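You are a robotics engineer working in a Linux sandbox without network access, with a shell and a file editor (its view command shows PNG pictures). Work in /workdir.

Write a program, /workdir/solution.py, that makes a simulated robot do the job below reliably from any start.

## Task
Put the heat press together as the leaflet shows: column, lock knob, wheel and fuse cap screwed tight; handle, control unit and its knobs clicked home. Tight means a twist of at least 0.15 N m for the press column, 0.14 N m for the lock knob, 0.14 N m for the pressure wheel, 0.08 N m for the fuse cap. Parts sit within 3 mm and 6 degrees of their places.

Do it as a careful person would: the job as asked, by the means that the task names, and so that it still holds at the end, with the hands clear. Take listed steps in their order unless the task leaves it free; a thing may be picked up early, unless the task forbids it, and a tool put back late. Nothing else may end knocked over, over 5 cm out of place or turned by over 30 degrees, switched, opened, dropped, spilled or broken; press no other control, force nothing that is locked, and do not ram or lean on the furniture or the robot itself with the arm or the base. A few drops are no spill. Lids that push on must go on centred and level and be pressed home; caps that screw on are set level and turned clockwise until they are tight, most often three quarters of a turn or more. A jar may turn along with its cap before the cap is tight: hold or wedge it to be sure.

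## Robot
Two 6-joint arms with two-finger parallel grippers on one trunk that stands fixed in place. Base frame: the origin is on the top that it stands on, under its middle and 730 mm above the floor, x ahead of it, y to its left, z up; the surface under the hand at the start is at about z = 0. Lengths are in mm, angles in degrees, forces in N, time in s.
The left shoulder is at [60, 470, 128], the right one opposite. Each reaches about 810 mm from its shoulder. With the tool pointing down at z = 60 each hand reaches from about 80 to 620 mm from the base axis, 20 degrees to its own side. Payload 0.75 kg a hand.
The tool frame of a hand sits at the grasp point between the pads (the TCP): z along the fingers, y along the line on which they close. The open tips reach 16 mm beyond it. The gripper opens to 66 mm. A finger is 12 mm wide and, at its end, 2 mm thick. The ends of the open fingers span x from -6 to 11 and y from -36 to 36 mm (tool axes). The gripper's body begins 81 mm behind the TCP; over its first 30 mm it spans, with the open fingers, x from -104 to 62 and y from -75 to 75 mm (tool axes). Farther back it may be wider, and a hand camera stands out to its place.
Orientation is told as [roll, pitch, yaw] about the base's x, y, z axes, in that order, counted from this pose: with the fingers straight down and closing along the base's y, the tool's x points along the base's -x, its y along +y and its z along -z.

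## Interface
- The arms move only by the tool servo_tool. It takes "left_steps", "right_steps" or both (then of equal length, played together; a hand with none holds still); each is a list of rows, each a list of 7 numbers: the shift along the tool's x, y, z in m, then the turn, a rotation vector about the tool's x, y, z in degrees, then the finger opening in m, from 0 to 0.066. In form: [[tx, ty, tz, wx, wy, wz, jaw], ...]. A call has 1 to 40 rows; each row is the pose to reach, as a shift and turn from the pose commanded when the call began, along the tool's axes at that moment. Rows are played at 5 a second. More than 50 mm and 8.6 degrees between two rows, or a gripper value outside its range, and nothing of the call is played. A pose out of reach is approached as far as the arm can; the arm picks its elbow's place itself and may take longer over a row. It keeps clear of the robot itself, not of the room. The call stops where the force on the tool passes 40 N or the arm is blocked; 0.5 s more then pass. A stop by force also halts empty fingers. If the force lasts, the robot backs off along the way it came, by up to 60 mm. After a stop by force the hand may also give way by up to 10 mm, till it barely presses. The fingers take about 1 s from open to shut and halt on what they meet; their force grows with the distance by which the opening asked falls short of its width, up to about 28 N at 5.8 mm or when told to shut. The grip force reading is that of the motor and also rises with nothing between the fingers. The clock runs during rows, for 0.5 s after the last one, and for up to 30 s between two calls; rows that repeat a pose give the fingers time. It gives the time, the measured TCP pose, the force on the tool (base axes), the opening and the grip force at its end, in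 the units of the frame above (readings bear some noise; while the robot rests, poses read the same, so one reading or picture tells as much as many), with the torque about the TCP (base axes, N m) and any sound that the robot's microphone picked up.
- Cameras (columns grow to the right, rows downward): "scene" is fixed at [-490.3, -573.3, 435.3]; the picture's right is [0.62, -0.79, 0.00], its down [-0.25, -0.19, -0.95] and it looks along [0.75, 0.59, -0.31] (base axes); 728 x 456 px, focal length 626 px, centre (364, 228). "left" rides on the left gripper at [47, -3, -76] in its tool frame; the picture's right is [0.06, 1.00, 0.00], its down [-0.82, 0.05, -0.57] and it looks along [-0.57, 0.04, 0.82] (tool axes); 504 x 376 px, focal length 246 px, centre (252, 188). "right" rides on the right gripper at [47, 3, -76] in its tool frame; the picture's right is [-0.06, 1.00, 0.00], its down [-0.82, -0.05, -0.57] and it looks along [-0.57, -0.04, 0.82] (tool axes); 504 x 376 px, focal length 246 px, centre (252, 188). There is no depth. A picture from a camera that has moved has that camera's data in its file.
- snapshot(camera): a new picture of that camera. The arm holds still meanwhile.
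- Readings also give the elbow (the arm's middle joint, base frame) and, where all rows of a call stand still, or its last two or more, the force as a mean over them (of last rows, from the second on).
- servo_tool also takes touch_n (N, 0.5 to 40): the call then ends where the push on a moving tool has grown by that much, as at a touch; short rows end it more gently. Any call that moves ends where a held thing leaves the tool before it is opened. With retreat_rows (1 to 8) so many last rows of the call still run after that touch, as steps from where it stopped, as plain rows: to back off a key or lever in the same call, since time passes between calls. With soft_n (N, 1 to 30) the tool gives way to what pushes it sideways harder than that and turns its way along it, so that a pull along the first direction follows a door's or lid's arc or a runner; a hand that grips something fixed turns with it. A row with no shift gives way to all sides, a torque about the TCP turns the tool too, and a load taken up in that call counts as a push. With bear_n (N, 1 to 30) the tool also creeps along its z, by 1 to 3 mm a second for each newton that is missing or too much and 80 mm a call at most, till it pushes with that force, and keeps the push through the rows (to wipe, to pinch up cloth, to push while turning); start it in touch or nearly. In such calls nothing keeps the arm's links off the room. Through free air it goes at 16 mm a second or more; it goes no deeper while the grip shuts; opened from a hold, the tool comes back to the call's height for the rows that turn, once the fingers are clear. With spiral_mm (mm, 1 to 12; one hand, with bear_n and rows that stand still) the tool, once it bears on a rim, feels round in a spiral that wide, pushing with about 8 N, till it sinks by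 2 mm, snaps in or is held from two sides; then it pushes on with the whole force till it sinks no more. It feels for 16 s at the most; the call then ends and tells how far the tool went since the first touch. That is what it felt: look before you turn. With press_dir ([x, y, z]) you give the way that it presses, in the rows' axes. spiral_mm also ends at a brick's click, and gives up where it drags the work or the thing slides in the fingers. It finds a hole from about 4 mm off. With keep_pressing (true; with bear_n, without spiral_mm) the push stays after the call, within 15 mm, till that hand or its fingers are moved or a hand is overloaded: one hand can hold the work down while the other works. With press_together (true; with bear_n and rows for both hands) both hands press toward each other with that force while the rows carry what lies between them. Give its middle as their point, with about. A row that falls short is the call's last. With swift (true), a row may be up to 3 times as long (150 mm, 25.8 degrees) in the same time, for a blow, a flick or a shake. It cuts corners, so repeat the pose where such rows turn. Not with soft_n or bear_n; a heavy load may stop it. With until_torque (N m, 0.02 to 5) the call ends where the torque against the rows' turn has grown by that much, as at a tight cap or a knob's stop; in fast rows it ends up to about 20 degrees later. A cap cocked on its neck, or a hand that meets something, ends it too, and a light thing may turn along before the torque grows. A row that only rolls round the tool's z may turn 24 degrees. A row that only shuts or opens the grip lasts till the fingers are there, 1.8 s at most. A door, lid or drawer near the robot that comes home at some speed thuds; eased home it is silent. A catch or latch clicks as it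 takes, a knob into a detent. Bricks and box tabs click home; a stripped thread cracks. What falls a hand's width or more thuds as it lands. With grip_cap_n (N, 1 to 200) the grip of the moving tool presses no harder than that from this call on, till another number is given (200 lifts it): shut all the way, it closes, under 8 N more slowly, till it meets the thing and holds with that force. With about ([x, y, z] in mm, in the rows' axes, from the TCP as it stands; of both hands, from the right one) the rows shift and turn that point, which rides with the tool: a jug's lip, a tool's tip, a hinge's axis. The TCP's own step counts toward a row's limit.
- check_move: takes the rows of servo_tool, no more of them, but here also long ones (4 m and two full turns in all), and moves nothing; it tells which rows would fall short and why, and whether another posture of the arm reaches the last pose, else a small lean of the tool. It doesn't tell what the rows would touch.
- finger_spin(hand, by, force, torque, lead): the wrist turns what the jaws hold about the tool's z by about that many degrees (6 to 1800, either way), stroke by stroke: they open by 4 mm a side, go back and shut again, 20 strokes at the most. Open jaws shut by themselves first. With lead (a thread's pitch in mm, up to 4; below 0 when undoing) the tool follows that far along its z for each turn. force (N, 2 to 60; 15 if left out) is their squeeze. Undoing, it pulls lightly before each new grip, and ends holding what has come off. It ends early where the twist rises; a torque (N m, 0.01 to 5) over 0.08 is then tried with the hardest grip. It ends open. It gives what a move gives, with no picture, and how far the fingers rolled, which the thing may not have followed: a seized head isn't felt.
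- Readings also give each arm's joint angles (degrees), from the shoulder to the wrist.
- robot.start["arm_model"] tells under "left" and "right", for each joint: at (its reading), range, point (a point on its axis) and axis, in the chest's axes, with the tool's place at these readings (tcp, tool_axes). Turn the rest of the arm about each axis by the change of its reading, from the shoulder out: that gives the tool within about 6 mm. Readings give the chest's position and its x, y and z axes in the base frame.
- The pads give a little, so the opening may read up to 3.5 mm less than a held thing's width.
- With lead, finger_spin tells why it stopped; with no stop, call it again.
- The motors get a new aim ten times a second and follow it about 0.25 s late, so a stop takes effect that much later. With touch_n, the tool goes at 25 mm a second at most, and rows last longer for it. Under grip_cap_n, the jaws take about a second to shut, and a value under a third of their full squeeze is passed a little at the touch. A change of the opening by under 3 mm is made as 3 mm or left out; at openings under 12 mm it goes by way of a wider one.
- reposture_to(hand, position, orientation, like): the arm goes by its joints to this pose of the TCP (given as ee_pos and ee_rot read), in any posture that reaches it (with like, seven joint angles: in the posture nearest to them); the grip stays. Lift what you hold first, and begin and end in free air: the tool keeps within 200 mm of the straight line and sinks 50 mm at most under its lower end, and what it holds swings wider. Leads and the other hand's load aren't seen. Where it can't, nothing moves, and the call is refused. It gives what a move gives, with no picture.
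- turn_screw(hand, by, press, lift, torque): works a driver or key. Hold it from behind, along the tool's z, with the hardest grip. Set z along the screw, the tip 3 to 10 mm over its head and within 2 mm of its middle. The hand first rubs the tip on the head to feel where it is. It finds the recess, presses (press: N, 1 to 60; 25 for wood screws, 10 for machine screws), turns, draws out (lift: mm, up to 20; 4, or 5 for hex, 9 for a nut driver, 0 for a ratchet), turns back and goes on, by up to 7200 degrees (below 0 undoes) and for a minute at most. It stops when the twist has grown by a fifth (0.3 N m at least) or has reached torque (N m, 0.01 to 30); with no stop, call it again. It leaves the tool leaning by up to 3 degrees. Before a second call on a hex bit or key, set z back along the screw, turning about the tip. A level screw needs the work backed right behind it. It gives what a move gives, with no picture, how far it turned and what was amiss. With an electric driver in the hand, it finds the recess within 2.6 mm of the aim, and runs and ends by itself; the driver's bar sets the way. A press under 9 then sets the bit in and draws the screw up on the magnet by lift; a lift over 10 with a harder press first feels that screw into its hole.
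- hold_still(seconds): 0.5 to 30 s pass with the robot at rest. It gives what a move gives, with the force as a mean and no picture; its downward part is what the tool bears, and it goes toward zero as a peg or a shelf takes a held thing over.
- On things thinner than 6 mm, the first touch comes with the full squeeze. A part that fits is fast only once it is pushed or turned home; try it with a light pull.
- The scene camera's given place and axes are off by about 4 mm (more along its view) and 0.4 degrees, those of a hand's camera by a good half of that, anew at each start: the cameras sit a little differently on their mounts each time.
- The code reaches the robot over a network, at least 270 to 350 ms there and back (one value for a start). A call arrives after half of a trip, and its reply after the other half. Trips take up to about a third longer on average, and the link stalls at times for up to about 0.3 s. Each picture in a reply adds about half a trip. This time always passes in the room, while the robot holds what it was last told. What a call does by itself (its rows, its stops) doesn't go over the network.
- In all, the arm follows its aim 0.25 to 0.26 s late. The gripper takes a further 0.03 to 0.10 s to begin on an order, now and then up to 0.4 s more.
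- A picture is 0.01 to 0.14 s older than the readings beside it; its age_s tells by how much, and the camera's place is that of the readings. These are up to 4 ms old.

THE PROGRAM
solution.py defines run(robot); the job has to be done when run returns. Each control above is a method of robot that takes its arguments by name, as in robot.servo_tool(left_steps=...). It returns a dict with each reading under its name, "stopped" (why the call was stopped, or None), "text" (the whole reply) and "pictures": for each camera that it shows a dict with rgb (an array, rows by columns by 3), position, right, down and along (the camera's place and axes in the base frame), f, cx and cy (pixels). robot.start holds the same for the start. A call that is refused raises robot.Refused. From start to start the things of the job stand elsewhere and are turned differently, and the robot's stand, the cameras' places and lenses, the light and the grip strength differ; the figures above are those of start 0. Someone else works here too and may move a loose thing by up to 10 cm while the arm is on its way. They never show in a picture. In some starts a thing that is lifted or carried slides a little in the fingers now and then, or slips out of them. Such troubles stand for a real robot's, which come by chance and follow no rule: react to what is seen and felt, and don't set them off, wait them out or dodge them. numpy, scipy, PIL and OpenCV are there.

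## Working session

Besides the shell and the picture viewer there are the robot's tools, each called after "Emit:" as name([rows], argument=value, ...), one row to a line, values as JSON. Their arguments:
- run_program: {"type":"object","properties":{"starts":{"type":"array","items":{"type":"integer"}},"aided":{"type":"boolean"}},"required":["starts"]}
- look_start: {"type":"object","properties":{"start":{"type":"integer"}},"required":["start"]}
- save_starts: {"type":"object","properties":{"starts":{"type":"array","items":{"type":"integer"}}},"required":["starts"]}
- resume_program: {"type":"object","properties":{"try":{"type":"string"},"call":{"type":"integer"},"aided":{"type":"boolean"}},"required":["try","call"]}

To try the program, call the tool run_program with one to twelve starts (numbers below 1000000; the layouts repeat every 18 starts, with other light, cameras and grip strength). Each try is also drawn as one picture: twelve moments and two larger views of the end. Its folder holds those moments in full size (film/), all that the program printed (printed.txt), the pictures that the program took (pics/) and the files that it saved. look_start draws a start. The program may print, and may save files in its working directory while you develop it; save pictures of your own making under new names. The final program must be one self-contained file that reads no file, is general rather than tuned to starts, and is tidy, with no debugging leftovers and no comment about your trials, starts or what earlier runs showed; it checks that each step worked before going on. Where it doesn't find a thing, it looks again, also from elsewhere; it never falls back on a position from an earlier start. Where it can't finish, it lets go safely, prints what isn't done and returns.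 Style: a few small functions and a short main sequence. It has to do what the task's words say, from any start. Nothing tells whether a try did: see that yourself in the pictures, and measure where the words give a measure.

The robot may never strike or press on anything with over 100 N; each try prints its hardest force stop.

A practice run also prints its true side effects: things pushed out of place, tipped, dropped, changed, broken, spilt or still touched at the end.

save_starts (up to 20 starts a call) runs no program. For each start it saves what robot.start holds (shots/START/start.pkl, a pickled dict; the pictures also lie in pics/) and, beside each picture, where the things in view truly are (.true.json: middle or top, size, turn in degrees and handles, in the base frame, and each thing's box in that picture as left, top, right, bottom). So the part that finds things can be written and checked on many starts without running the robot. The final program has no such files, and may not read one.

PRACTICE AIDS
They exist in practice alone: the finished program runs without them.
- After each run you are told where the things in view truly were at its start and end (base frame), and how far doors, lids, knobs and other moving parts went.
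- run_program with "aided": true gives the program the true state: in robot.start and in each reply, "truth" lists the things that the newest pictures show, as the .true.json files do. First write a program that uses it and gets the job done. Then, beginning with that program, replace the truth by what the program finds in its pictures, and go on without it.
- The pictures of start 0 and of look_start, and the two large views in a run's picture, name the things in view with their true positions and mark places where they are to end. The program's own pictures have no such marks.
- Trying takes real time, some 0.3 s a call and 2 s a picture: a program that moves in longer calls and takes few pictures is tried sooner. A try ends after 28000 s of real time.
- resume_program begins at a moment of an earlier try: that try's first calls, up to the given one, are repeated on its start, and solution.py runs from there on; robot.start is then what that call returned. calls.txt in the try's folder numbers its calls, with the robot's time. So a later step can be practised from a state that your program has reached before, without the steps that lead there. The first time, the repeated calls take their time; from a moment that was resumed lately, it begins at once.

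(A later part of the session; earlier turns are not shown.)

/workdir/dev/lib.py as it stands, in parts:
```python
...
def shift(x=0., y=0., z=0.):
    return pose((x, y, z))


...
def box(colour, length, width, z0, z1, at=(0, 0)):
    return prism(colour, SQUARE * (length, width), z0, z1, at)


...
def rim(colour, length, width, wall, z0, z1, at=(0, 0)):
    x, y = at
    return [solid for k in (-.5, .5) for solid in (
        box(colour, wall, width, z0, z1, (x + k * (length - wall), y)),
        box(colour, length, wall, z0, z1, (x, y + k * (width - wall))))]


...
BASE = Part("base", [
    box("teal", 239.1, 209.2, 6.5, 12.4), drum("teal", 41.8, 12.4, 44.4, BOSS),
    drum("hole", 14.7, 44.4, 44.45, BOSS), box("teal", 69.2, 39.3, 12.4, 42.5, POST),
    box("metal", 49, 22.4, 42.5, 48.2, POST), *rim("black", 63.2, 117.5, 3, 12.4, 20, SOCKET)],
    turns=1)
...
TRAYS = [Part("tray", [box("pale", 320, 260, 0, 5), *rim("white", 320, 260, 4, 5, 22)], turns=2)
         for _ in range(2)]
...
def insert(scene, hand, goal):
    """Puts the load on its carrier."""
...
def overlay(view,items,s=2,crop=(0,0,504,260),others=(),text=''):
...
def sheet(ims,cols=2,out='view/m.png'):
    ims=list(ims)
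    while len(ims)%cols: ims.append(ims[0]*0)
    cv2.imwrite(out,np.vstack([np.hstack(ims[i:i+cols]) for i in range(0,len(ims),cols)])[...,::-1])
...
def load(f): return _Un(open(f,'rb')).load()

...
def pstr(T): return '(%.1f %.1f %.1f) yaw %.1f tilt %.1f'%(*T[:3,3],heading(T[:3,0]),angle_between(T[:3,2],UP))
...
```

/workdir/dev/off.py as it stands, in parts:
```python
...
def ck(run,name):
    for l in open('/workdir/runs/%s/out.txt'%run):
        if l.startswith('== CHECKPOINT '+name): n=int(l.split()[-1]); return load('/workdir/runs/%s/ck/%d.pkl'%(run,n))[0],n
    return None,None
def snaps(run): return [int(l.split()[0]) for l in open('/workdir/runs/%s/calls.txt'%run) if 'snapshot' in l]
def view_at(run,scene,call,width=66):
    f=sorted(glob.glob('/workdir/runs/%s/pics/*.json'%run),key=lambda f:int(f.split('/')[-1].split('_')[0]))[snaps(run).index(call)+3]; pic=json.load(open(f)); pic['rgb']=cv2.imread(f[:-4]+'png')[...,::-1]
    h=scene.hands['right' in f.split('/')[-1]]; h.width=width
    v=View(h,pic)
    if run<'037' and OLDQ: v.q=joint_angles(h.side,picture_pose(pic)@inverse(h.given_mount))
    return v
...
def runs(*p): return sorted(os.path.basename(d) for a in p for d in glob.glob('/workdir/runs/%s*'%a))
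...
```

```bash
cd /workdir && cat src/h_* src/i_*
```

```text
# ---------------------------------------------------------------- taking and leaving parts

def sight_load(scene, hand, view):
    """Measures how the held part sits in the fingers, where it may have slid down or swung."""
    part, others, grasp = hand.load, scene.placed(), pose(-PAD_POINT) @ hand.grasp
    lever = np.array([to_twist(inverse(grasp) @ from_twist(step) @ grasp) for step in np.eye(6)]).T

    def attempt(play=.2, drop=0., swung=0.):
        guess = shift(z=-drop) @ view.tool @ pose(PAD_POINT) @ turn(y=swung) @ grasp
        doubt = lever @ spread((play, .5, .75 * play, .7, 4 if swung else 1.5, .5)) @ lever.T
        return fit(view, part.shape, guess, doubt + spread((0, 0, drop / 10, 0, 0, 0), guess), others)

    def merit(moved):       # a picture shows height poorly, so a change of it needs strong evidence
        change = abs((moved.pose - view.tool @ hand.grasp)[2, 3])
        return moved.good * (moved.quality - .1 - min(.04 * change, .3))

    if not hand.grips(part, hand.grasp):
        raise Trouble(f"the {part.name} is not between the fingers")
    if part is PAD:     # the grip squashes its outline
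        return
    result, moved = attempt(), [attempt(1.2), attempt(drop=2.5), attempt(drop=5)]
    if part.size.max() > 60 and result.quality < .75:
        moved += [attempt(drop=drop) for drop in np.arange(10, part.top[2] - part.hold + 8, 5)]
        moved += [attempt(swung=angle) for angle in (-9, 9)]
    if merit(best := max(moved, key=merit)) > max(result.quality, 0):
        P("   SLID", result.quality, best.quality)  #D
        result = best
    seen(scene, view, part, view.tool @ hand.grasp, result, "load")  #D
    if result.good:
        hand.grasp = inverse(view.tool) @ result.pose


def take_hold(scene, part, plan):
    """Closes the fingers on a part, after a last look at where it is. Gives its pose in the tool."""
    hand, to_tool = plan.hand, inverse(scene.poses[part]) @ plan.source @ inverse(plan.grasp)
    hand.jaw = part.opening(plan.grasp)
    travel(scene, hand, shift(z=headroom(part, plan.source)) @ scene.poses[part] @ to_tool)
    if not scene.sight(hand.look(), part).good:
        raise Trouble(f"the {part.name} is not where it was")
    tool = scene.poses[part] @ to_tool
    hand.hover(shift(z=headroom(part, plan.source) - 14) @ tool, 0, PAD_POINT, 1.2)
    if hand.line(shift(z=3) @ tool, pace=3) or (hand.tool - tool)[2, 3] > 8:
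        hand.shunned.append(hand.q)
        raise Trouble(f"the fingers do not get down round the {part.name}")
    hand.settle(apply(tool, PAD_POINT), PAD_POINT, .8)
    hand.dip((hand.tool - tool)[2, 3])
    scene.sight(hand.look(), part)
    P("   at grasp", to_twist(inverse(scene.poses[part] @ to_tool) @ hand.tool))  #D
    hand.set_jaw(0, grip_cap_n=part.squeeze)
    P("   width", hand.width)  #D
    if not hand.grips(part, plan.grasp):
        raise Trouble(f"the fingers missed the {part.name}")
    miss = to_twist(inverse(hand.tool @ pose(PAD_POINT)) @ scene.poses[part] @ to_tool @ pose(PAD_POINT))
    centred = from_twist(miss * (1, 0, 1, 0, 1, 0))     # the fingers square the part between them
    return pose(PAD_POINT) @ centred @ pose(-PAD_POINT) @ plan.grasp


def pick(scene, part, plan):
    hand = plan.hand
    hand.grasp, hand.load = take_hold(scene, part, plan), part
    if part in scene.in_stand:
        scene.fixtures.append((part.stand, scene.poses[part]))
        scene.in_stand.remove(part)
    hand.source = hand.tool @ hand.grasp
    del scene.poses[part]
    hand.line(shift(z=30) @ hand.tool, pace=8)
    sight_load(scene, hand, hand.look())


def lower(scene, hand, goal, start, end, seek=False):
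    """Lowers the load from a height above a pose to another, and tells at which height it stuck."""
    part = hand.load
    reach = .3 * part.size[0] * part.long
    ends, mouth = [(-reach, 0, 0), (reach, 0, 0)], ARM_HOLE * (part is ARM)

    def height():
        if part.long:       # a long part swings in the fingers if one of its ends catches
            sight_load(scene, hand, hand.look())
        return (apply(hand.tool @ hand.grasp, [*ends, mouth]) - apply(goal, [*ends, mouth]))[:, 2].max()

    hand.hover(shift(z=start) @ goal @ inverse(hand.grasp), 6, apply(hand.grasp, mouth), .7 if seek else .35)
    slack = 2.2 if part is ARM else 3
    wanted = max(start - 2 * slack, end)
    hand.dip((apply(hand.tool @ hand.grasp, mouth) - apply(goal, mouth))[2] - (start + 1 if seek else wanted))
    if seek:
        hand.seek()
    reached = height()
    P("   dipped to %.1f/%.1f" % (reached, wanted), apply(hand.tool @ hand.grasp, mouth) - apply(goal, mouth))  #D
    while reached < wanted + slack and wanted > end and not hand.clicked:
        wanted, slack = max(min(wanted, reached + 3) - 8, end), 5
        hand.line(shift(z=wanted) @ goal @ inverse(hand.grasp), pace=3)
        reached = height()
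    return reached


def feel_in(scene, hand, from_seat, level, end):
    """Lowers the load past a level at which it may catch, feeling round the sighted place."""
    part, bottom = hand.load, max(end, 0)
    deep_enough = bottom + np.clip(.4 * (level - bottom), 1.6, 8)
    for attempt in range(6):
        view = hand.look()
        sight_load(scene, hand, view)
        for guide in part.bearers[::-1]:
            scene.sight(view, guide)
        aside = pose(rotation(90 * attempt * UP)[0] * 2 * (attempt > 1))
        level = min(lower(scene, hand, aside @ scene.seat(part) @ from_seat, level, end, attempt > 0), level + 2)
        P("   peck", attempt, "stuck at %.1f" % level, (hand.tool @ hand.grasp - scene.seat(part))[:3, 3], hand.force)  #D
        if level < deep_enough or hand.clicked:
            return
        hand.dip(-6)
    raise Trouble(f"the {part.name} does not go into its place")


def gauge(scene, hand, goal, level):
    """Stands the load beside its hole for a moment, to feel how far it reaches below the fingers."""
    felt = lower(scene, hand, shift(*10 * hand.tool[:2, 1]) @ goal, level, -4)
    P("   gauged", felt - level)  #D
    hand.grasp = inverse(hand.tool) @ shift(z=level - felt) @ hand.tool @ hand.grasp
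    hand.dip(-6)


def insert(scene, hand, goal):
    """Puts the load on its carrier."""
    part, level = hand.load, hand.load.entry - hand.load.rest
    from_seat = inverse(scene.seat(part)) @ goal
    for angle in (60, -60) if part in (PLATEN, UNIT) else ():       # held square, these hide the base
        askance = shift(z=level + 50) @ goal @ turn(z=angle) @ inverse(hand.grasp)
        if stance_cost(hand, Relief(scene), askance, hand_points(hand.width), 0) < GRAZING:
            travel(scene, hand, askance)
            scene.sight(hand.look(), BASE)
    travel(scene, hand, shift(z=level + 18) @ scene.seat(part) @ from_seat @ inverse(hand.grasp))
    if part is COLUMN:      # it sinks so little into its hole
        gauge(scene, hand, goal, level)
    if part is ARM:
        feel_in(scene, hand, from_seat, level, COLUMN_SHOULDER + 6)
    feel_in(scene, hand, from_seat, COLUMN_SHOULDER if part is ARM else level, -4)


def set_down(scene, hand, goal):
    """Lowers the load onto a level place, or back into its stand."""
    depth = sum(block.upper[0, 2] for block in hand.load.stand) * (goal is hand.source)
    travel(scene, hand, shift(z=depth + 25) @ goal @ inverse(hand.grasp))
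    sight_load(scene, hand, hand.look())
    if lower(scene, hand, goal, depth, -4) > 6 and depth:
        lower(scene, hand, goal, depth, -4, seek=True)


def let_go(scene, hand, part):
    """Opens the fingers and takes them up clear of the part."""
    if hand.load:
        scene.put(part, hand.tool @ hand.grasp, (1, 1, 1.5, 1, 1, .1 if part.turns > 4 else 1))
    hand.load = None
    hand.set_jaw(hand.width + 11)
    hand.line(shift(z=headroom(part, scene.poses[part])) @ hand.tool, pace=15)


# ---------------------------------------------------------------- fastening

def press_home(scene, part):
    """Presses on top of a part with the closed fingertips till it clicks or goes no deeper."""
    hand, tool = plan_press(scene, part)
    P("   press", hand.side, "lean %.0f" % angle_between(tool[:3, 2], -UP))  #D
    hand.jaw, hand.clicks, from_seat = 3 * (part is FUSE), 0, inverse(scene.seat(part)) @ tool
    travel(scene, hand, shift(z=part.rest + 25) @ tool)
    scene.sight(hand.look(), part.carrier)
    tool = scene.seat(part) @ from_seat
    for most in (32, 10) if part is FUSE else (32,):     # a light second touch shows that the tips didn't slip off
        hand.hover(shift(z=part.rest + 5) @ tool, 0, FINGERTIP, .6)
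        hand.push(FINGERTIP, apply(tool, FINGERTIP) - (1 if part is FUSE else 4) * UP, most)
    P("   home", hand.clicked, (hand.tool - tool)[2, 3])  #D
    home = hand.clicked or (hand.tool - tool)[2, 3] < 2.5
    hand.line(shift(z=25) @ hand.tool)
    if not home:
        hand.shunned.append(hand.q)
        raise Trouble(f"the {part.name} does not go home")
    scene.poses[part][2, 3] = scene.seat(part)[2, 3]
    scene.fast.add(part)


def resistance(twists):
    """The last twists that were read, less the wrist's own friction."""
    return np.array(twists[-4:]) - np.clip(np.median(twists), .03, .08)


def screw_tight(scene, part):
    """Turns a part clockwise, stroke by stroke, till the fingers slip on it."""
    hand, grasp, headings = plan_strokes(scene, part)
    P("   strokes", hand.side, angle_between(grasp[:3, 2], -UP).round(), len(headings) * 7)  #D

    def tool(angle):
        return pose(scene.poses[part][:3, 3]) @ turn(z=angle) @ inverse(grasp)

    def turn_to(angles, bear):
        hand.follow([hand.posture(tool(angle)) for angle in angles], rest=1, bear=bear)

    hand.jaw, hand.clicks, twists = part.opening(grasp), 0, [0.]
    travel(scene, hand, shift(z=headroom(part, scene.poses[part])) @ tool(headings[0]))
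    hand.hover(tool(headings[0]), 8, PAD_POINT, .8)
    for _ in range(int((part.rest / part.pitch + 3) * 360 / np.ptp(headings)) + 1):
        hand.settle(apply(tool(headings[0]), PAD_POINT), PAD_POINT, .6)
        if abs(above := (hand.tool - tool(headings[0]))[2, 3]) > 1:
            hand.dip(above)
        hand.set_jaw(0, grip_cap_n=part.squeeze)
        if not hand.grips(part, grasp):
            raise Trouble(f"the fingers missed the {part.name}")
        ahead = headings[1:]
        while ahead:
            count = 1 if resistance(twists)[-2:].max() > .09 else 6
            angles, ahead = ahead[:count], ahead[count:]
            scene.poses[part][2, 3] -= np.clip(scene.miss(part)[2], 0, part.pitch * 7 * len(angles) / 360)
            turn_to(angles, 7 if part.carrier.pressed else 3)
            twists.append(-hand.torque @ hand.tool[:3, 2])
            twisting(hand, not ahead)  #D
            if (resistance(twists) > .09).sum() > 2 and resistance(twists).max() > part.twist + .02:
                twisting(hand, True)  #D
                scene.fast.add(part)
                let_go(scene, hand, part)
                if hand.clicks < 0:
                    press_home(scene, part.carrier)
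                return
        hand.set_jaw(part.opening(grasp))
        turn_to(headings[-2::-1], 0)
    raise Trouble(f"the {part.name} does not get tight")


def square_head(scene):
    """Swings the arm and the head back over the platen, by the wheel, as often as they are off."""
    for _ in range(4):
        inspect(scene, HEAD, ARM, WHEEL, BASE)
        miss = scene.miss(HEAD)
        P("   head miss", miss)  #D
        if norm(miss[:2]) < 1.5 and abs(miss[5]) < 2.5:
            return
        plan = best_of(sum(stances(scene, Relief(scene, but=WHEEL), WHEEL, scene.poses[WHEEL]), []))
        hand, seat = plan.hand, scene.seat(HEAD)
        if plan.cost > BLOCKED:
            break
        take_hold(scene, WHEEL, plan)
        tool = seat @ turn(z=-miss[5]) @ shift(*-miss[:2]) @ inverse(seat) @ hand.tool
        hand.line(tool, pace=1.5)
        hand.settle(apply(tool, PAD_POINT), PAD_POINT, .5)
        let_go(scene, hand, WHEEL)
        scene.disturb()
    raise Trouble("the heater head does not come square over the platen")


# ---------------------------------------------------------------- finding the parts

CHART_SIZE = (320, 620)
CHART_TO_TABLE = np.array([[2., 0, -40], [0, 2, -620], [0, 0, 1]])
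CHART_CELLS = np.dstack([*np.indices(CHART_SIZE[::-1])[::-1], np.ones(CHART_SIZE[::-1])])
TELLING_COLOURS = ["teal", "black", "red", "blue", "orange", "gold", "wood"]
SEARCH_ORDER = [*TRAYS, ARM, PAD, HEAD, WHEEL, COLUMN, ROD, FUSE, TUBE, UNIT, PLATEN, TIME_KNOB, HEAT_KNOB,
                SPRING, GRIP, LOCK, CAP]       # what is found is no longer mistaken for a later one
ASKEW = (3, 3, 3, 7, 7, 4)      # the deviations of a part that may rest on an edge
FLOORS = [part.shape[0] for part in (BASE, *TRAYS)]


def colour_share(tints, colour):
    """From 0 to 1, how much rather each tint is this colour than another."""
    if colour not in TELLING_COLOURS:
        return 0 * tints[..., 0]
    light, red, blue = cv2.split(tints)
    likeness = [np.exp(-30 * np.sqrt((light - a) ** 2 + (red - b) ** 2 + (blue - c) ** 2))
                for a, b, c in tint([COLOURS[name] for name in (*TELLING_COLOURS, "pale")])]
    return likeness[TELLING_COLOURS.index(colour)] / sum(likeness)


def unexplained(scene, view):
    """The pixels that show neither the fingers nor a thing that is known."""
    covered, to_camera = view.hidden.copy(), inverse(view.camera)
    for shape, frame in scene.placed():
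        for solid in shape:
            corners = apply(to_camera @ frame, solid.corners)
            if corners[:, 2].min() > 20 and solid not in FLOORS:
                cv2.fillConvexPoly(covered, cv2.convexHull(view.pixels(corners).round().astype(np.int32)), 1)
    return 1 - covered


def chart(scene, views, height, colour):
    """What the views agree on in the level plane at a height: a colour, and the run of edges."""
    total, weights = 0, .3
    for view in views:
        lens = np.vstack([np.c_[view.focal * np.eye(2), view.centre], UP])
        plane = lens @ (inverse(view.camera) @ shift(z=height))[:3, [0, 1, 3]] @ CHART_TO_TABLE
        image, usable = (cv2.warpPerspective(each, np.linalg.inv(plane), CHART_SIZE)
                         for each in (view.image, unexplained(scene, view)))
        depth, tints = (CHART_CELLS @ plane[2]).astype(np.float32), tint(image)
        weight = cv2.erode(usable, np.ones((3, 3))) * (depth > 0) / (1 + np.square(depth / 450) ** 2)
        dx, dy = (cv2.Sobel(tints, -1, *order) / 4 for order in ((1, 0), (0, 1)))
        xx, xy, yy = channel_sum(dx * dx), channel_sum(dx * dy), channel_sum(dy * dy)
        runs = [xx - yy, 2 * xy] / (xx + yy + 6e-4)
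        total, weights = total + weight * [colour_share(tints, colour), *runs], weights + weight
    return total / weights


def stencils(outline):
    """The patterns that a thing with this outline leaves in the three layers of a chart."""
    half = int(norm(outline, axis=1).max() / 2) + 5
    inside = np.zeros((8 * half + 4,) * 2, np.float32)
    cv2.fillConvexPoly(inside, cv2.convexHull((2 * outline + 4 * half + 1.5).round().astype(np.int32)), 1)
    inside = cv2.resize(inside, None, fx=.25, fy=.25, interpolation=cv2.INTER_AREA)
    around = cv2.dilate(inside, cv2.getStructuringElement(cv2.MORPH_ELLIPSE, (7, 7))) - inside
    dy, dx = np.gradient(cv2.GaussianBlur(inside, (0, 0), .8))
    runs = np.array([dx * dx - dy * dy, 2 * dx * dy]) / (dx * dx + dy * dy).sum()
    return inside / inside.sum() - around / around.sum(), *runs


def likely_places(scene, views, shape, attitude, free):
    """Where and how turned a shape in some attitude matches the chart best, with the scores."""
    main = max(shape, key=lambda solid: np.ptp(solid.corners, axis=0).prod())
    _, y, z = apply(attitude, main.corners).T
    layers = chart(scene, views, z[y > y.max() - .01].max() + 2, main.colour)
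    corners = apply(attitude, np.vstack([solid.corners for solid in shape if solid.colour == main.colour]))
    radius = norm(corners[:, :2], axis=1).max()
    yaws = np.arange(0, 180, np.clip(220 // radius, 2, 15)) if radius > 1.1 * corners[:, 1].max() else [0]
    scores = np.array([sum(cv2.filter2D(layer, -1, stencil) for layer, stencil in
                           zip(layers, stencils(apply(turn(z=yaw), corners)[:, :2]))) for yaw in yaws])
    best = scores.max(0) * free
    peaks = (best == cv2.dilate(best, np.ones((15, 15)))) & (best > max(.25, .6 * best.max()))
    for row, column in sorted(zip(*np.nonzero(peaks)), key=lambda cell: -best[cell])[:4]:
        x, y, _ = CHART_TO_TABLE @ (column, row, 1)
        yield best[row, column], shift(x, y) @ turn(z=yaws[scores[:, row, column].argmax()])


def guesses(scene, part, views):
    """Poses at which the views suggest a part, each with its score and its deviations."""
    relief, shape = Relief(scene), part.stand if part in scene.in_stand else part.shape
    free = (relief.under(CHART_CELLS.reshape(-1, 3) @ CHART_TO_TABLE.T) < 26).reshape(CHART_SIZE[::-1])
    loose = part in LEAFLET_ORDER and part not in scene.in_stand
    for attitude in attitudes(part)[:3 if loose else 1]:
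        lying = attitude[2, 2] < .5
        for score, place in likely_places(scene, views, shape, attitude, free):
            under, *around = (relief.under(apply(place, k * apply(attitude, part.corners))) for k in (.6, 1.1, 1.3, 1.5))
            floor = np.median([*under[under < 15], 5]) * (part in LEAFLET_ORDER)
            askew = part.turns > 4 and loose and np.ptp(around) > 3
            sigmas = ASKEW if askew else (3, 3, .4, .2, .2, 4)
            ends = part.turns == 1 or (lying and not part.reversible)
            for yaw in range(0, 360, 90 if part is BASE else 180 if ends else 360):
                yield score * (.7 if lying else 1), shift(z=floor) @ place @ turn(z=yaw) @ attitude, sigmas


def best_views(views, part, frame):
    """The views that show some of a part, the most telling first."""
    def worth(view):
        corners = apply(inverse(view.camera) @ frame, part.corners)
        return view.shows(view.pixels(corners)).mean() ** 2 / corners[:, 2].mean()

    return [view for view in sorted(views, key=worth, reverse=True) if worth(view) > 2e-4]


def locate(scene, part, views):
    """Finds a part in the views, wherever and however it rests. Tells whether it is there."""
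    def merit(score, frame, sigmas):
        scene.put(part, frame, sigmas)
        fits = [scene.sight(view, part, learn=False) for view in best_views(views, part, frame)[:3]]
        quality = sum(each.quality * each.count for each in fits) / (sum(each.count for each in fits) + 20)
        judged(part, score, frame, quality)  #D
        stayed = any(norm(apply(frame, part.top / 2) - apply(each, part.top / 2)) < 10 for each in before)
        return quality * score * (quality > .45) * (1.6 if stayed else 1)

    before = [scene.poses.pop(part)] if part in scene.poses else []
    if not views:
        return False
    options = [(.35, frame, ASKEW if frame[2, 3] > 20 else (2, 2, .5, .5, .5, 2)) for frame in before]
    options += guesses(scene, part, views)
    options = [(merit(*guess), guess) for guess in options]
    scene.poses.pop(part, None)
    best, guess = max(options, key=lambda option: option[0], default=(0, None))
    judged(part)  #D
    if best:
        scene.put(part, *guess[1:])
        for view in best_views(views, part, guess[1])[:3]:
            scene.sight(view, part)
    return best > 0


def look_from(scene, hand, tool):
    hand.jaw = 66
    travel(scene, hand, tool)
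    return hand.look()


def survey(scene, swivel=0):
    """Views of the whole work area from high above."""
    postures = [np.array([waist, shoulder, elbow, 0, wrist, swivel]) for waist in (15, 45, 75)
                for shoulder, elbow, wrist in ((-11, 95, 116), (22, 62, 112))]
    return [look_from(scene, hand, hand.frames(q)[-1]) for hand in scene.hands for q in postures]


def close_views(scene, part):
    """Views of a part from nearby, each taken when it is asked for."""
    for hand, tool in viewpoints(scene, apply(scene.poses[part], part.top / 2), 125 + .6 * norm(part.size)):
        yield look_from(scene, hand, tool)


def inspect(scene, part, *others):
    """Sights a part from two sides, and the others along with it. Tells whether it is there."""
    sightings = 0
    for view in islice(close_views(scene, part), 4):
        for other in others[::-1]:
            scene.sight(view, other)
        sightings += scene.sight(view, part).good
        if sightings == 2:
            break
    return sightings > 0


def calibration_views(scene, hand, target):
    """Views of a target with the wrist in very different postures."""
    views = []
    for lean, roll, spin in ((15, 0, 0), (10, 15, -70), (15, -10, -140), (30, -20, 0), (5, -15, 70), (15, 15, 140)):
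        for more in range(0, 50, 5):
            tool = facing(hand, target, 270, lean + more, spin, roll)
            if comfortable(hand.posture(tool)) and tool[2, 3] > 160 and tool[0, 3] < 410:
                views.append(look_from(scene, hand, tool))
                break
    return views


def calibrate(scene, views):
    """Learns the arms' errors and the base's pose from views of it, in two passes."""
    prior = scene.covariance.copy()
    for view in views[::4]:
        scene.sight_fingers(view)
    if not locate(scene, BASE, views):
        return False
    for share in (.3, 1):
        scene.covariance = prior * share
        scene.put(BASE, scene.poses[BASE], (3, 3, .3, .1, .1, 1))
        for view in views[::4]:
            scene.sight_fingers(view)
        found = [view.hand for view in best_views(views, BASE, scene.poses[BASE]) if scene.sight(view, BASE).good]
    return all(found.count(hand) > 2 for hand in scene.hands)


def find_all(scene):
    """Surveys the table, tunes the arms on the base and finds the trays and the loose parts."""
    for swivel in (0, 60, -60):
        views = survey(scene, swivel)
        scene.poses.pop(BASE, None)
        for _, frame, _ in islice(guesses(scene, BASE, views), 1):
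            views += [view for hand in scene.hands[::-1] for view in calibration_views(scene, hand, frame[:3, 3])]
        if calibrate(scene, views):
            break
    else:
        raise Trouble("the base is not to be seen")
    scene.fixtures.append((LEAFLET, shift(y=scene.poses[BASE][1, 3])))
    surveyed(views)  #D
    for part in SEARCH_ORDER:
        locate(scene, part, views[:12])


def find(scene, part):
    """Makes sure from nearby where a part is; if it has gone, surveys the table for it."""
    for swivel in (0, 70, -70, 140, None):
        if part in scene.poses and locate(scene, part, list(islice(close_views(scene, part), 2))):
            return
        if swivel is not None:
            locate(scene, part, survey(scene, swivel))
    raise Trouble(f"the {part.name} is not to be seen")
```

```bash
cd /workdir && cat src/j_* dev/e12.py dev/mk.sh; cat /tmp/t1.py; cat dev/off.py
```

```text
# ---------------------------------------------------------------- the job

def bring(scene, part):
    """Takes a part to its seat, changing hands or grip on the way if need be."""
    for _ in range(4):
        find(scene, part)
        plan, final = plan_move(scene, part)
        hand = plan.hand
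        P("#####", part.name, hand.side, "cost %.0f lean %.0f" % (plan.cost, angle_between(plan.grasp[:3, 2], -UP)), final or plan.goal[:3, 3])  #D
        pick(scene, part, plan)
        hand.clicks = 0
        (insert if final else set_down)(scene, hand, plan.goal)
        if final and part.pressed:      # the fuse only as far as the fingers can follow it
            height, force = (10, 19) if part is FUSE else (-4, 32)
            hand.push(apply(hand.grasp, part.hold * UP), apply(scene.seat(part), (part.hold + height) * UP), force)
        let_go(scene, hand, part)
        if final:
            scene.fitted.append(part)
            scene.fast |= {part} if part.pressed and hand.clicked else set()
            return
    raise Trouble(f"no grip brings the {part.name} to its place")


def check_seated(scene, part, height):
    """Looks whether a part is in its place, or no more than so high above it."""
    scene.disturb()
    scene.loosen(part, spread((.1, .1, 1.5, .1, .1, .1)))
    there, miss = inspect(scene, part, *part.bearers), scene.miss(part)
    P("   seated?", there, miss, tstr(_robot[0], part.name), tmiss(part))  #D
    if not there or norm(miss[:2]) > 3.5 or miss[2] > height + 3 or norm(miss[3:]) > 6:
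        if part not in scene.fast:
            scene.fitted.remove(part)
        raise Trouble(f"the {part.name} does not sit in its place")
    middle, along = apply(scene.poses[part], part.top / 2), scene.poses[part][:3, 0]
    scene.put(part, pose(middle - part.top / 2) @ turn(z=heading(along)), (.6, .6, .5, .4, .4, .5))


def install(scene, part):
    """Puts a part in its place and makes it fast there."""
    if part not in scene.fitted:
        bring(scene, part)
    if part is FUSE:        # in its holder it can be felt, but not seen
        return press_home(scene, part)
    if (part.pressed or part.twist) and part not in scene.fast:
        check_seated(scene, part, part.rest)
        (press_home if part.pressed else screw_tight)(scene, part)
    check_seated(scene, part, 0)


def back_off(scene):
    """Puts down what is held, and takes the hands up and away."""
    for hand in scene.hands:
        if hand.load and not hand.grips(hand.load, hand.grasp):
            hand.load = None
        if not hand.load and norm((hand.tool - PARKED[hand.side])[:3, 3]) < 50:
            continue
        if not hand.load:
            hand.set_jaw(hand.width + 10)
        if within_range(hand.posture(shift(z=40) @ hand.tool)):
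            hand.line(shift(z=40) @ hand.tool)
        if part := hand.load:
            set_down(scene, hand, hand.source)
            let_go(scene, hand, part)
        park(scene, hand)


def persist(scene, step, *arguments):
    """Tries a step up to five times."""
    for hand in scene.hands:
        hand.shunned = []
    for attempt in range(5):
        try:
            if attempt:
                back_off(scene)
            return step(scene, *arguments)
        except Trouble as trouble:
            P("!!!!! TROUBLE", _robot[0].n, trouble)  #D
            if attempt == 4:
                raise


def run(robot):
    scene, to_do = Scene(robot), list(LEAFLET_ORDER)
    try:
        persist(scene, find_all)
        for part in LEAFLET_ORDER:
            persist(scene, install, part)
            to_do.remove(part)
            if part in (LOCK, CAP):
                persist(scene, square_head)
    except Trouble as trouble:
        print(f"Gave up: {trouble}. Not fitted: {', '.join(part.name for part in to_do) or 'nothing'}.")
    with suppress(Trouble):
        persist(scene, back_off)


RESUME=None
def guarded(f,*a):
    try: f(*a); return True
    except Exception:
        import traceback; P(traceback.format_exc()[-900:])
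def run(robot):
    robot,scene=begin(robot,RESUME); t0=_time.time()
    if not RESUME:
        if not guarded(find_all,scene): return
        for h in scene.hands: P(h.errors)
        checkpoint(scene,'found')
    bad=False
    for part in LEAFLET_ORDER:
        if part in scene.fitted or bad and PARTS.index(part)<PARTS.index(UNIT): continue
        if not guarded(persist,scene,install,part):
            P('!!!!! GAVE UP',part.name)
            if PARTS.index(part)>=PARTS.index(UNIT) or not guarded(persist,scene,back_off): break
            bad=True; continue
        if part in (LOCK,CAP) and LOCK in scene.fitted and not guarded(persist,scene,square_head): P('!!!!! GAVE UP squaring')
        checkpoint(scene,part.name+' real %d cpu %d'%(_time.time()-t0,_time.process_time()))
    else: P('ALL DONE')
    guarded(persist,scene,back_off); import resource; P("RSS",resource.getrusage(0).ru_maxrss//1024)
#!/bin/bash
# usage: dev/mk.sh [dev files...]  -> solution.py = src/* + hooks + files ; always refreshes dev/lib.py (src + hooks)
cd /workdir; cat src/*.py dev/hooks.py > dev/lib.py; cat dev/lib.py "$@" > solution.py; python3 -m py_compile solution.py
import sys; sys.path.insert(0,'/workdir/dev')
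from off import *
for run in runs('041'):
    sc,n=ck(run,'pressure wheel'); tr=load('runs/%s/ck/%d.pkl'%(run,n))[1]
    b=sc.poses[BASE][:2,3]-tr['heat press base']['centre'][:2]
    print(run[-2:],[(min((sc.poses[t][:2,3]-tr[k]['centre'][:2]-b for t in TRAYS if t in sc.poses),key=norm).round(1).tolist(),tr[k]['size']) for k in('platen tray','control tray')])
run='041_start44'; ims=[]
ss=[s for s in snaps(run) if 568<s<=583]; sc=load('runs/%s/ck/%d.pkl'%(run,ss[0]-1))[0]
for n in ss:
    s2=load('runs/%s/ck/%d.pkl'%(run,n-1))[0]
    for a,b in zip(sc.hands,s2.hands): a.q=b.q
    v=view_at(run,sc,n,min(h.width for h in s2.hands))
    for t in TRAYS:
        if sc.poses[t][1,3]<0:
            if len(ims)<2: ims.append(overlay(v,[(t.shape,sc.poses[t])],1.5))
            r=sc.sight(v,t); print(n,r.quality,r.count,pstr(sc.poses[t]))
sheet(ims)
import sys; sys.path.insert(0,'/workdir/dev')
import lib,json,glob,re,os
from lib import *
lib.P=print; lib.seen=lambda *a:None; lib.judged=lambda *a:None
def ck(run,name):
    for l in open('/workdir/runs/%s/out.txt'%run):
        if l.startswith('== CHECKPOINT '+name): n=int(l.split()[-1]); return load('/workdir/runs/%s/ck/%d.pkl'%(run,n))[0],n
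    return None,None
def snaps(run): return [int(l.split()[0]) for l in open('/workdir/runs/%s/calls.txt'%run) if 'snapshot' in l]
def view_at(run,scene,call,width=66):
    f=sorted(glob.glob('/workdir/runs/%s/pics/*.json'%run),key=lambda f:int(f.split('/')[-1].split('_')[0]))[snaps(run).index(call)+3]; pic=json.load(open(f)); pic['rgb']=cv2.imread(f[:-4]+'png')[...,::-1]
    h=scene.hands['right' in f.split('/')[-1]]; h.width=width
    v=View(h,pic)
    if run<'037' and OLDQ: v.q=joint_angles(h.side,picture_pose(pic)@inverse(h.given_mount))
    return v
OLDQ=[1]
def calls(run,what): return sorted({int(l.split()[0]) for l in open('/workdir/runs/%s/out.txt'%run) if re.match(r' \d+ '+what,l)})
def runs(*p): return sorted(os.path.basename(d) for a in p for d in glob.glob('/workdir/runs/%s*'%a))
Hand.allows=lambda s,tools,jaw: (ORACLE.append(1),max(crowding(apply(t,hand_points(jaw))) for t in tools)<26)[1]
ORACLE=[]
```

```bash
cd /workdir && cp -r src src_bak_ctx12 && sed -i "s/for k in('platen tray','control tray')\]/for k in('platen tray','control tray') if k in tr]/" /tmp/t1.py && python3 /tmp/t1.py; cat dev/hooks.py
```

```text
22 [([2.6, -5.5], [260.0, 320.0, 19.0]), ([0.9, 4.2], [260.0, 320.0, 25.0])]
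39 []
42 []
43 []
44 []
45 [([5.7, -0.0], [260.0, 320.0, 19.0]), ([0.4, 2.3], [260.0, 320.0, 25.0])]
46 [([5.2, 0.6], [260.0, 320.0, 19.0]), ([4.9, 5.3], [260.0, 320.0, 25.0])]
48 [([5.6, -0.7], [260.0, 320.0, 19.0]), ([-0.4, 2.7], [260.0, 320.0, 25.0])]
49 []
51 []
571 0.7209302325581395 429 (354.7 -200.1 -0.0) yaw -0.1 tilt 0.2
573 0.4791666666666667 191 (354.7 -200.1 -0.0) yaw -0.1 tilt 0.2
576 0.532051282051282 155 (354.8 -200.3 0.2) yaw -0.1 tilt 0.1
583 0.43884892086330934 138 (354.8 -200.3 0.2) yaw -0.1 tilt 0.1
# ======== dev hooks (not part of the final program)
import pickle as _pk, time as _time, os as _os
np.set_printoptions(suppress=True,linewidth=220,precision=2)
_out=None
def P(*a):
    global _out
    if _out is None: _out=open('out.txt','w')
    print(*a,file=_out,flush=True)
_scene=[]
class Rec:
    def __init__(s,r): s._r=r; s.start=r.start; s.Refused=r.Refused; s.n=0; s.log=[('start',{},r.start)]; s.truth={t['name']:t for t in r.start.get('truth') or []}
    def __getattr__(s,k):
        f=getattr(s._r,k)
        def g(**kw):
            s.n+=1
            if k=='snapshot' and _scene: _os.makedirs('ck',exist_ok=True); save((_scene[0],s.truth,s.n-1),'ck/%d.pkl'%(s.n-1))
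            try: d=f(**kw)
            except s.Refused as e: P('   REFUSED',s.n,k,str(e)[:300]); raise
            s.truth.update({t['name']:t for t in d.get('truth') or []})
            x=[l for l in d['text'].split('\n') if not l.startswith(('right_','left_','chest','left joints','right joints','truth','time_s','taken','stops so far'))]
            if x and k!='check_move': P('   [%d %s t=%s]'%(s.n,k,d.get('time_s')),' / '.join(x)[:400])
            return d
        return g
    def __reduce__(s): return (dict,())
    def dump(s): _pk.dump(s.log,open('rec.pkl','wb'))
def tpose(robot,name):
    t=robot.truth[name]; return shift(t['centre'][0],t['centre'][1],t['foot_top_z'][0])@turn(z=t['yaw'])
def tstr(robot,name):
    t=robot.truth.get(name); return t and '%s %s yaw %s tilt %s z %s'%(name,t['centre'],t['yaw'],t['tilt'],t['foot_top_z'])
def overlay(view,items,s=2,crop=(0,0,504,260),others=(),text=''):
    im=view.image*(1-.5*(cv2.morphologyEx(view.hidden,cv2.MORPH_GRADIENT,np.ones((2,2)))[...,None]*np.array([-4,1,1])))
    im=cv2.resize(np.clip(im,0,255).astype(np.uint8),None,fx=s,fy=s,interpolation=cv2.INTER_CUBIC); C=inverse(view.camera)
    for i,(shape,T) in enumerate(items):
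        o=visible_outline(view,shape,C@T,[(a,C@b) for a,b in list(others)+items[:i]+items[i+1:]])
        if len(o.points)<2: continue
        g,sc=nearest_edges(view,o,1.5)
        for uv,a,b in zip(o.pixels,g,sc): cv2.circle(im,tuple(np.round(((uv+.5)*s-.5)*8).astype(int).tolist()),6,(0,255,0) if b>.25 and abs(a)<1 else (255,0,255),-1,cv2.LINE_AA,3)
    im=im[int(crop[1]*s):int(crop[3]*s),int(crop[0]*s):int(crop[2]*s)].copy()
    if text: cv2.rectangle(im,(0,0),(7*len(text),13),(0,0,0),-1); cv2.putText(im,text,(1,10),0,.38,(255,255,0))
    return im
def sheet(ims,cols=2,out='view/m.png'):
    ims=list(ims)
    while len(ims)%cols: ims.append(ims[0]*0)
    cv2.imwrite(out,np.vstack([np.hstack(ims[i:i+cols]) for i in range(0,len(ims),cols)])[...,::-1])
def _vget(s): d=dict(s.__dict__); d['image']=np.clip(d['image']*.85+.5,0,255).astype(np.uint8); return d
def _vset(s,d): s.__dict__.update(d); s.image=d['image'].astype(np.float32)/np.float32(.85)
View.__getstate__=_vget; View.__setstate__=_vset
class _Pk(_pk.Pickler):
    def persistent_id(s,o): return o.__name__ if isinstance(o,type) and globals().get(o.__name__) is o and o.__module__==View.__module__ else None
class _Un(_pk.Unpickler):
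    def persistent_load(s,n): return globals()[n]
def save(o,f): _Pk(open(f,'wb')).dump(o)
def load(f): return _Un(open(f,'rb')).load()

_T={'base':'heat press base'}; _shots=[]; _robot=[None]
def truepose(part):
    t=_robot[0].truth.get(_T.get(part.name,part.name))
    if t is None: return None
    if t['tilt']>60: return pose(t['centre'])@turn(y=90)@pose(-part.top/2)
    return shift(t['centre'][0],t['centre'][1],sum(t['foot_top_z'])/2-t['size'][2]/2)@turn(z=t['yaw']+(90 if part in(ARM,UNIT) else 0))
def pstr(T): return '(%.1f %.1f %.1f) yaw %.1f tilt %.1f'%(*T[:3,3],heading(T[:3,0]),angle_between(T[:3,2],UP))
def seen(scene,view,part,guess,result,what='see'):
    r=_robot[0]; t=r.truth.get(_T.get(part.name,part.name)); T=scene.poses.get(part,result.pose)
    tr=' err %s tilt %s/%.1f'%(np.round(apply(T,(0,0,t['size'][2]/2))-t['centre'],1),t['tilt'],angle_between(T[:3,2],UP)) if t else ''
    P(' %d %s %s q%.2f n%d d%s%s'%(r.n,what,part.name,result.quality,result.count,np.round(to_twist(inverse(guess)@result.pose),1),tr))
    _os.makedirs('o',exist_ok=True)
    cv2.imwrite('o/%04d_%s_%s.jpg'%(r.n,what,part.name.split()[-1]),overlay(view,[(scene.shape(part),result.pose)],1.5,(0,0,504,300),text='%d %s %s %.2f'%(r.n,what,part.name,result.quality))[...,::-1])
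def _pid(s,o):
    if isinstance(o,Part): return 'part:'+o.name+'2'*(o is TRAYS[1])
    return o.__name__ if isinstance(o,type) and globals().get(o.__name__) is o and o.__module__==View.__module__ else None
_Pk.persistent_id=_pid
_Un.persistent_load=lambda s,n: TRAYS[1] if n=='part:tray2' else next(p for p in PARTS if p.name==n[5:]) if n.startswith('part:') else globals()[n]
def checkpoint(scene,tag):
    r=_robot[0]; P('== CHECKPOINT',tag,'call',r.n); _os.makedirs('ck',exist_ok=True); save((scene,r.truth,r.n),'ck/%d.pkl'%r.n)
def begin(robot,resume=None):
    robot=_robot[0]=Rec(robot)
    if not resume: _scene[:]=[Scene(robot)]; return robot,_scene[0]
    scene,robot.truth,robot.n=load('/workdir/runs/%s/ck/%d.pkl'%resume)
    for h in scene.hands: h.robot=robot; h.__dict__.setdefault('clicks',0)
    _scene.append(scene); return robot,scene

def played(h,rows):
    with open('plays.txt','a') as f: print(_robot[0].n,SIGN[h.side],PARTS.index(h.load) if h.load else 0,*np.round(np.r_[rows[max(len(rows)-5,0)],rows[-1],h.q,h.force,h.torque],3),file=f)
_ms=[]
def settling(miss,k,tol):
    if k==0: _ms.clear()
    _ms.append('%.1f'%norm(miss))
    if norm(miss)<tol and k>0 or k==7: P('   settle',*_ms)
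_tw=[]
def twisting(h,end):
    _tw.append('%.2f/%.1f'%(-h.torque@h.tool[:3,2],abs(h.command[5]-h.q[5])))
    if end: P('   %d twist'%_robot[0].n,*_tw,'w',h.width); _tw.clear()
def tmiss(part):
    a,b=truepose(part),truepose(part.carrier)
    return '' if a is None or b is None else 'TRUE miss %s'%(a-b@part.seat)[:3,3].round(1)
_jd=[]
def judged(part,score=None,frame=None,quality=None):
    if score is not None: return _jd.append((quality*score,score,quality,frame))
    P(' %d locate %s:'%(_robot[0].n,part.name),' | '.join('%.2f s%.2f q%.2f (%.0f %.0f) %s%.0f'%(m,s,q,*apply(T,part.top/2)[:2],'U' if T[2,2]>.5 else 'L',heading(T[:3,0] if T[2,2]>.5 else T[:3,2])) for m,s,q,T in sorted(_jd,key=lambda j:-j[0])[:3])); _jd.clear()
def surveyed(views): save((views[:12],views[12:],_robot[0].truth),'survey.pkl')
```

View /workdir/view/m.png

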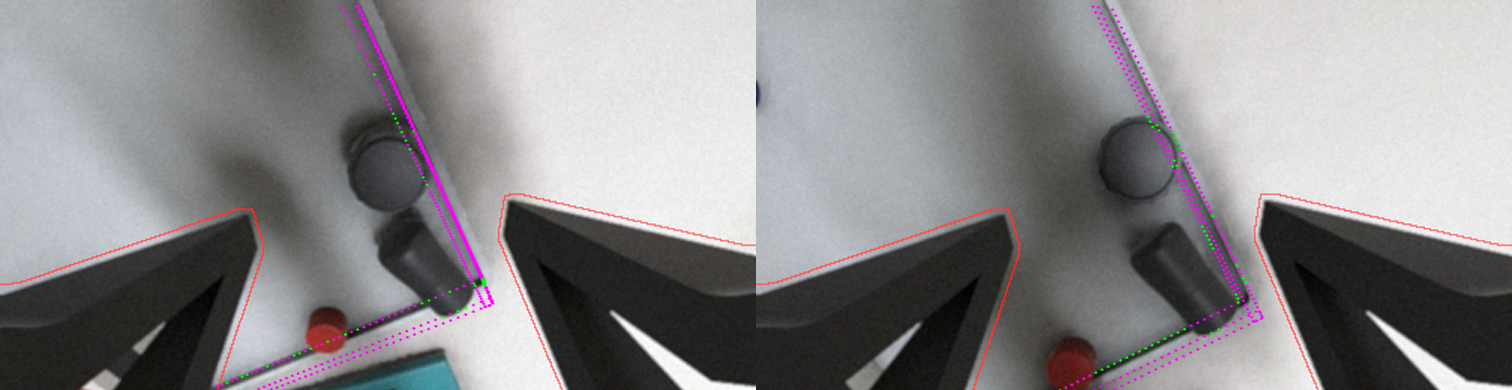

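```bash
cd /workdir && cat > /tmp/t2.py <<'E'
import sys; sys.path.insert(0,'/workdir/dev')
from off import *
for s in range(18):
    for f in glob.glob('shots/%d/pics/*scene*.true.json'%s):
        t=json.load(open(f)); t=t if isinstance(t,list) else t.get('things',t)
        print(s,[(k['name'],k['centre'],k['size'],k['yaw']) for k in t if 'tray' in k['name']])
E
python3 /tmp/t2.py 2>&1 | cut -c1-220; ls runs/041_start44 | head -20; grep -n 'tray' runs/041_start44/out.txt | head
```

```text
0 []
1 []
2 [('control tray', [350.0, -250.0, 13.0], [260.0, 320.0, 25.0], -90.0)]
3 []
4 []
5 []
6 []
7 []
8 []
9 [('control tray', [350.0, -250.0, 13.0], [260.0, 320.0, 25.0], -90.0)]
10 []
11 []
12 []
13 []
14 [('control tray', [350.0, -250.0, 13.0], [260.0, 320.0, 25.0], -90.0)]
15 []
16 []
17 []
calls.txt
ck
film
film.png
o
out.txt
pics
plays.txt
printed.txt
solution.py
survey.pkl
42: 49 locate tray: 0.36 s0.61 q0.59 (356 386) U0 | 0.29 s0.58 q0.50 (352 -200) U0 | 0.18 s0.48 q0.37 (326 358) U88
43: 49 see tray q0.54 n366 d[ 4.   3.1  2.2  0.1 -0.1 -0.4]
44: 49 see tray q0.46 n400 d[ 2.   0.3 -2.1  0.  -0.1  0. ]
45: 49 see tray q0.44 n269 d[-0.  -0.7  0.2 -0.1  0.1  0.1]
46: 49 locate tray: 0.31 s0.57 q0.54 (352 -200) U0 | 0.21 s0.40 q0.52 (404 58) U174 | 0.14 s0.36 q0.38 (378 90) U90
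47: 49 see tray q0.40 n361 d[-0.8  0.1  2.5 -0.2 -0.3 -0.2]
48: 49 see tray q0.62 n356 d[ 1.2 -0.1  2.1  0.1  0.1 -0.1]
49: 49 see tray q0.59 n341 d[ 2.4  0.3 -0.9  0.  -0.4  0. ]
```

```bash
cd /workdir && cat > /tmp/t2.py <<'E'
import sys; sys.path.insert(0,'/workdir/dev')
from off import *
for run in runs('041'):
    sc,n=ck(run,'pressure wheel'); tr=load('runs/%s/ck/%d.pkl'%(run,n))[1]
    print(run[-2:],[(k,v['centre'],v['size']) for k,v in tr.items() if v['size'][0]>150 and 'base' not in k and 'leaf' not in k],[pstr(sc.poses[t]) for t in TRAYS if t in sc.poses],(sc.poses[BASE][:2,3]-tr['heat press base']['centre'][:2]).round(1))
print(list(tr))
E
python3 /tmp/t2.py 2>&1 | cut -c1-420; ls runs/041_start44/pics | head -30; cat dev/mont.py
```

```text
22 [('platen tray', [358.0, 389.0, 10.0], [260.0, 320.0, 19.0]), ('control tray', [350.0, -200.0, 13.0], [260.0, 320.0, 25.0])] ['(346.0 -197.9 0.3) yaw 0.0 tilt 0.3', '(355.6 381.4 0.1) yaw 0.1 tilt 0.2'] [-5.  -2.1]
39 [] ['(342.6 445.9 -0.2) yaw 0.7 tilt 0.2', '(345.4 -156.1 -0.1) yaw -0.6 tilt 0.0'] [-2.8 -9.2]
42 [] ['(352.3 391.2 -0.1) yaw 0.1 tilt 0.1', '(352.9 -199.3 0.4) yaw 0.1 tilt 0.3'] [0.9 4.3]
43 [] ['(355.4 334.3 -0.1) yaw 0.2 tilt 0.0', '(351.7 -253.1 0.1) yaw 0.2 tilt 0.1'] [ 1.2 -5. ]
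44 [] ['(358.1 388.0 0.1) yaw -0.4 tilt 0.0', '(354.9 -199.9 -0.0) yaw -0.1 tilt 0.2'] [ 0.4 -2. ]
45 [('platen tray', [350.0, 340.0, 10.0], [260.0, 320.0, 19.0]), ('control tray', [350.0, -250.0, 13.0], [260.0, 320.0, 25.0])] ['(354.7 346.0 0.1) yaw 0.1 tilt 0.0', '(349.4 -241.7 0.8) yaw 0.3 tilt 0.1'] [-0.9  6. ]
46 [('control tray', [340.0, -243.0, 13.0], [260.0, 320.0, 25.0]), ('platen tray', [350.0, 340.0, 10.0], [260.0, 320.0, 19.0]), ('lid tray', [375.0, 365.0, -251.0], [200.0, 370.0, 13.0]), ('squirrel paper-cut', [249.0, 403.0, -392.0], [153.0, 2.0, 112.0])] ['(345.7 336.8 0.1) yaw 0.2 tilt 0.1', '(335.4 -241.5 -0.9) yaw 0.7 tilt 0.3'] [-9.4 -3.8]
48 [('control tray', [350.0, -300.0, 13.0], [260.0, 320.0, 25.0]), ('platen tray', [350.0, 290.0, 10.0], [260.0, 320.0, 19.0])] ['(359.6 280.6 0.1) yaw 0.1 tilt 0.0', '(353.6 -305.9 0.2) yaw 0.1 tilt 0.0'] [ 4.  -8.6]
49 [] ['(341.6 357.6 -0.1) yaw -0.5 tilt 0.3', '(339.8 -250.4 -0.2) yaw 0.6 tilt 0.0'] [-5.7  4.7]
51 [] ['(346.7 241.2 0.1) yaw 0.2 tilt 0.4', '(355.2 -347.2 0.2) yaw -0.1 tilt 0.1'] [-1.1  0.7]
['heat press base', 'lower platen', 'silicone pad', 'heater head', 'coil spring', 'spacer tube', 'press arm', 'fuse', 'press column', 'lock knob', 'pressure wheel', 'handle rod', 'handle grip', 'control unit', 'heat knob', 'time knob', 'fuse cap']
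000_left.json
000_left.png
000_right.json
000_right.png
000_scene.json
000_scene.png
006_left.json
006_left.png
009_left.json
009_left.png
011_left.json
011_left.png
014_left.json
014_left.png
016_left.json
016_left.png
019_left.json
019_left.png
023_right.json
023_right.png
026_right.json
026_right.png
028_right.json
028_right.png
031_right.json
031_right.png
033_right.json
033_right.png
036_right.json
036_right.png
import sys,glob,numpy as np
from PIL import Image,ImageDraw
def mont(files,out,cols=3,rot=False,scale=1,crop=None):
    ims=[]
    for f in files:
        im=Image.open(f).convert('RGB')
        if crop: im=im.crop(crop)
        if rot: im=im.rotate(180)
        if scale!=1: im=im.resize((int(im.width*scale),int(im.height*scale)),Image.LANCZOS)
        d=ImageDraw.Draw(im); lab='/'.join([f.split('/')[1][-12:],f.split('/')[-1][:-4]]) if f.count('/')>1 else f
        d.rectangle((0,0,6*len(lab)+4,12),fill=(0,0,0)); d.text((2,0),lab,fill=(255,255,0)); ims.append(im)
    w=max(i.width for i in ims);h=max(i.height for i in ims)
    M=Image.new('RGB',(w*min(cols,len(ims)),h*((len(ims)+cols-1)//cols)))
    for k,i in enumerate(ims): M.paste(i,(w*(k%cols),h*(k//cols)))
    M.save(out)
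if __name__=='__main__':
    import argparse
    a=argparse.ArgumentParser();a.add_argument('files',nargs='+');a.add_argument('-o',default='view/m.png');a.add_argument('-c',type=int,default=3);a.add_argument('-r',action='store_true');a.add_argument('-s',type=float,default=1);a.add_argument('--crop',default=None)
    a=a.parse_args(); mont(a.files,a.o,a.c,a.r,a.s,tuple(map(int,a.crop.split(','))) if a.crop else None)
```

```bash
cd /workdir && cat > /tmp/t1.py <<'E'
import sys; sys.path.insert(0,'/workdir/dev')
from off import *
run='041_start44'; ims=[]
ss=[s for s in snaps(run) if 568<s<=583]; sc=load('runs/%s/ck/%d.pkl'%(run,ss[0]-1))[0]
sh=[box("pale", 320, 260, 0, 5), *rim("white", 320, 260, 4, 5, 25)]
for n in ss:
    s2=load('runs/%s/ck/%d.pkl'%(run,n-1))[0]
    for a,b in zip(sc.hands,s2.hands): a.q=b.q
    v=view_at(run,sc,n,min(h.width for h in s2.hands))
    print(pstr(v.camera))
    if len(ims)<4: ims+=[overlay(v,[],1.5),overlay(v,[(sh,shift(350.4,-202,0))],1.5)]
sheet(ims)
E
python3 /tmp/t1.py
```

```text
(190.9 -194.9 164.2) yaw 151.6 tilt 145.1
(212.6 -145.6 170.8) yaw 151.2 tilt 164.5
(208.7 -72.0 104.7) yaw 3.1 tilt 117.5
(206.1 -71.8 73.5) yaw 3.4 tilt 117.1
```

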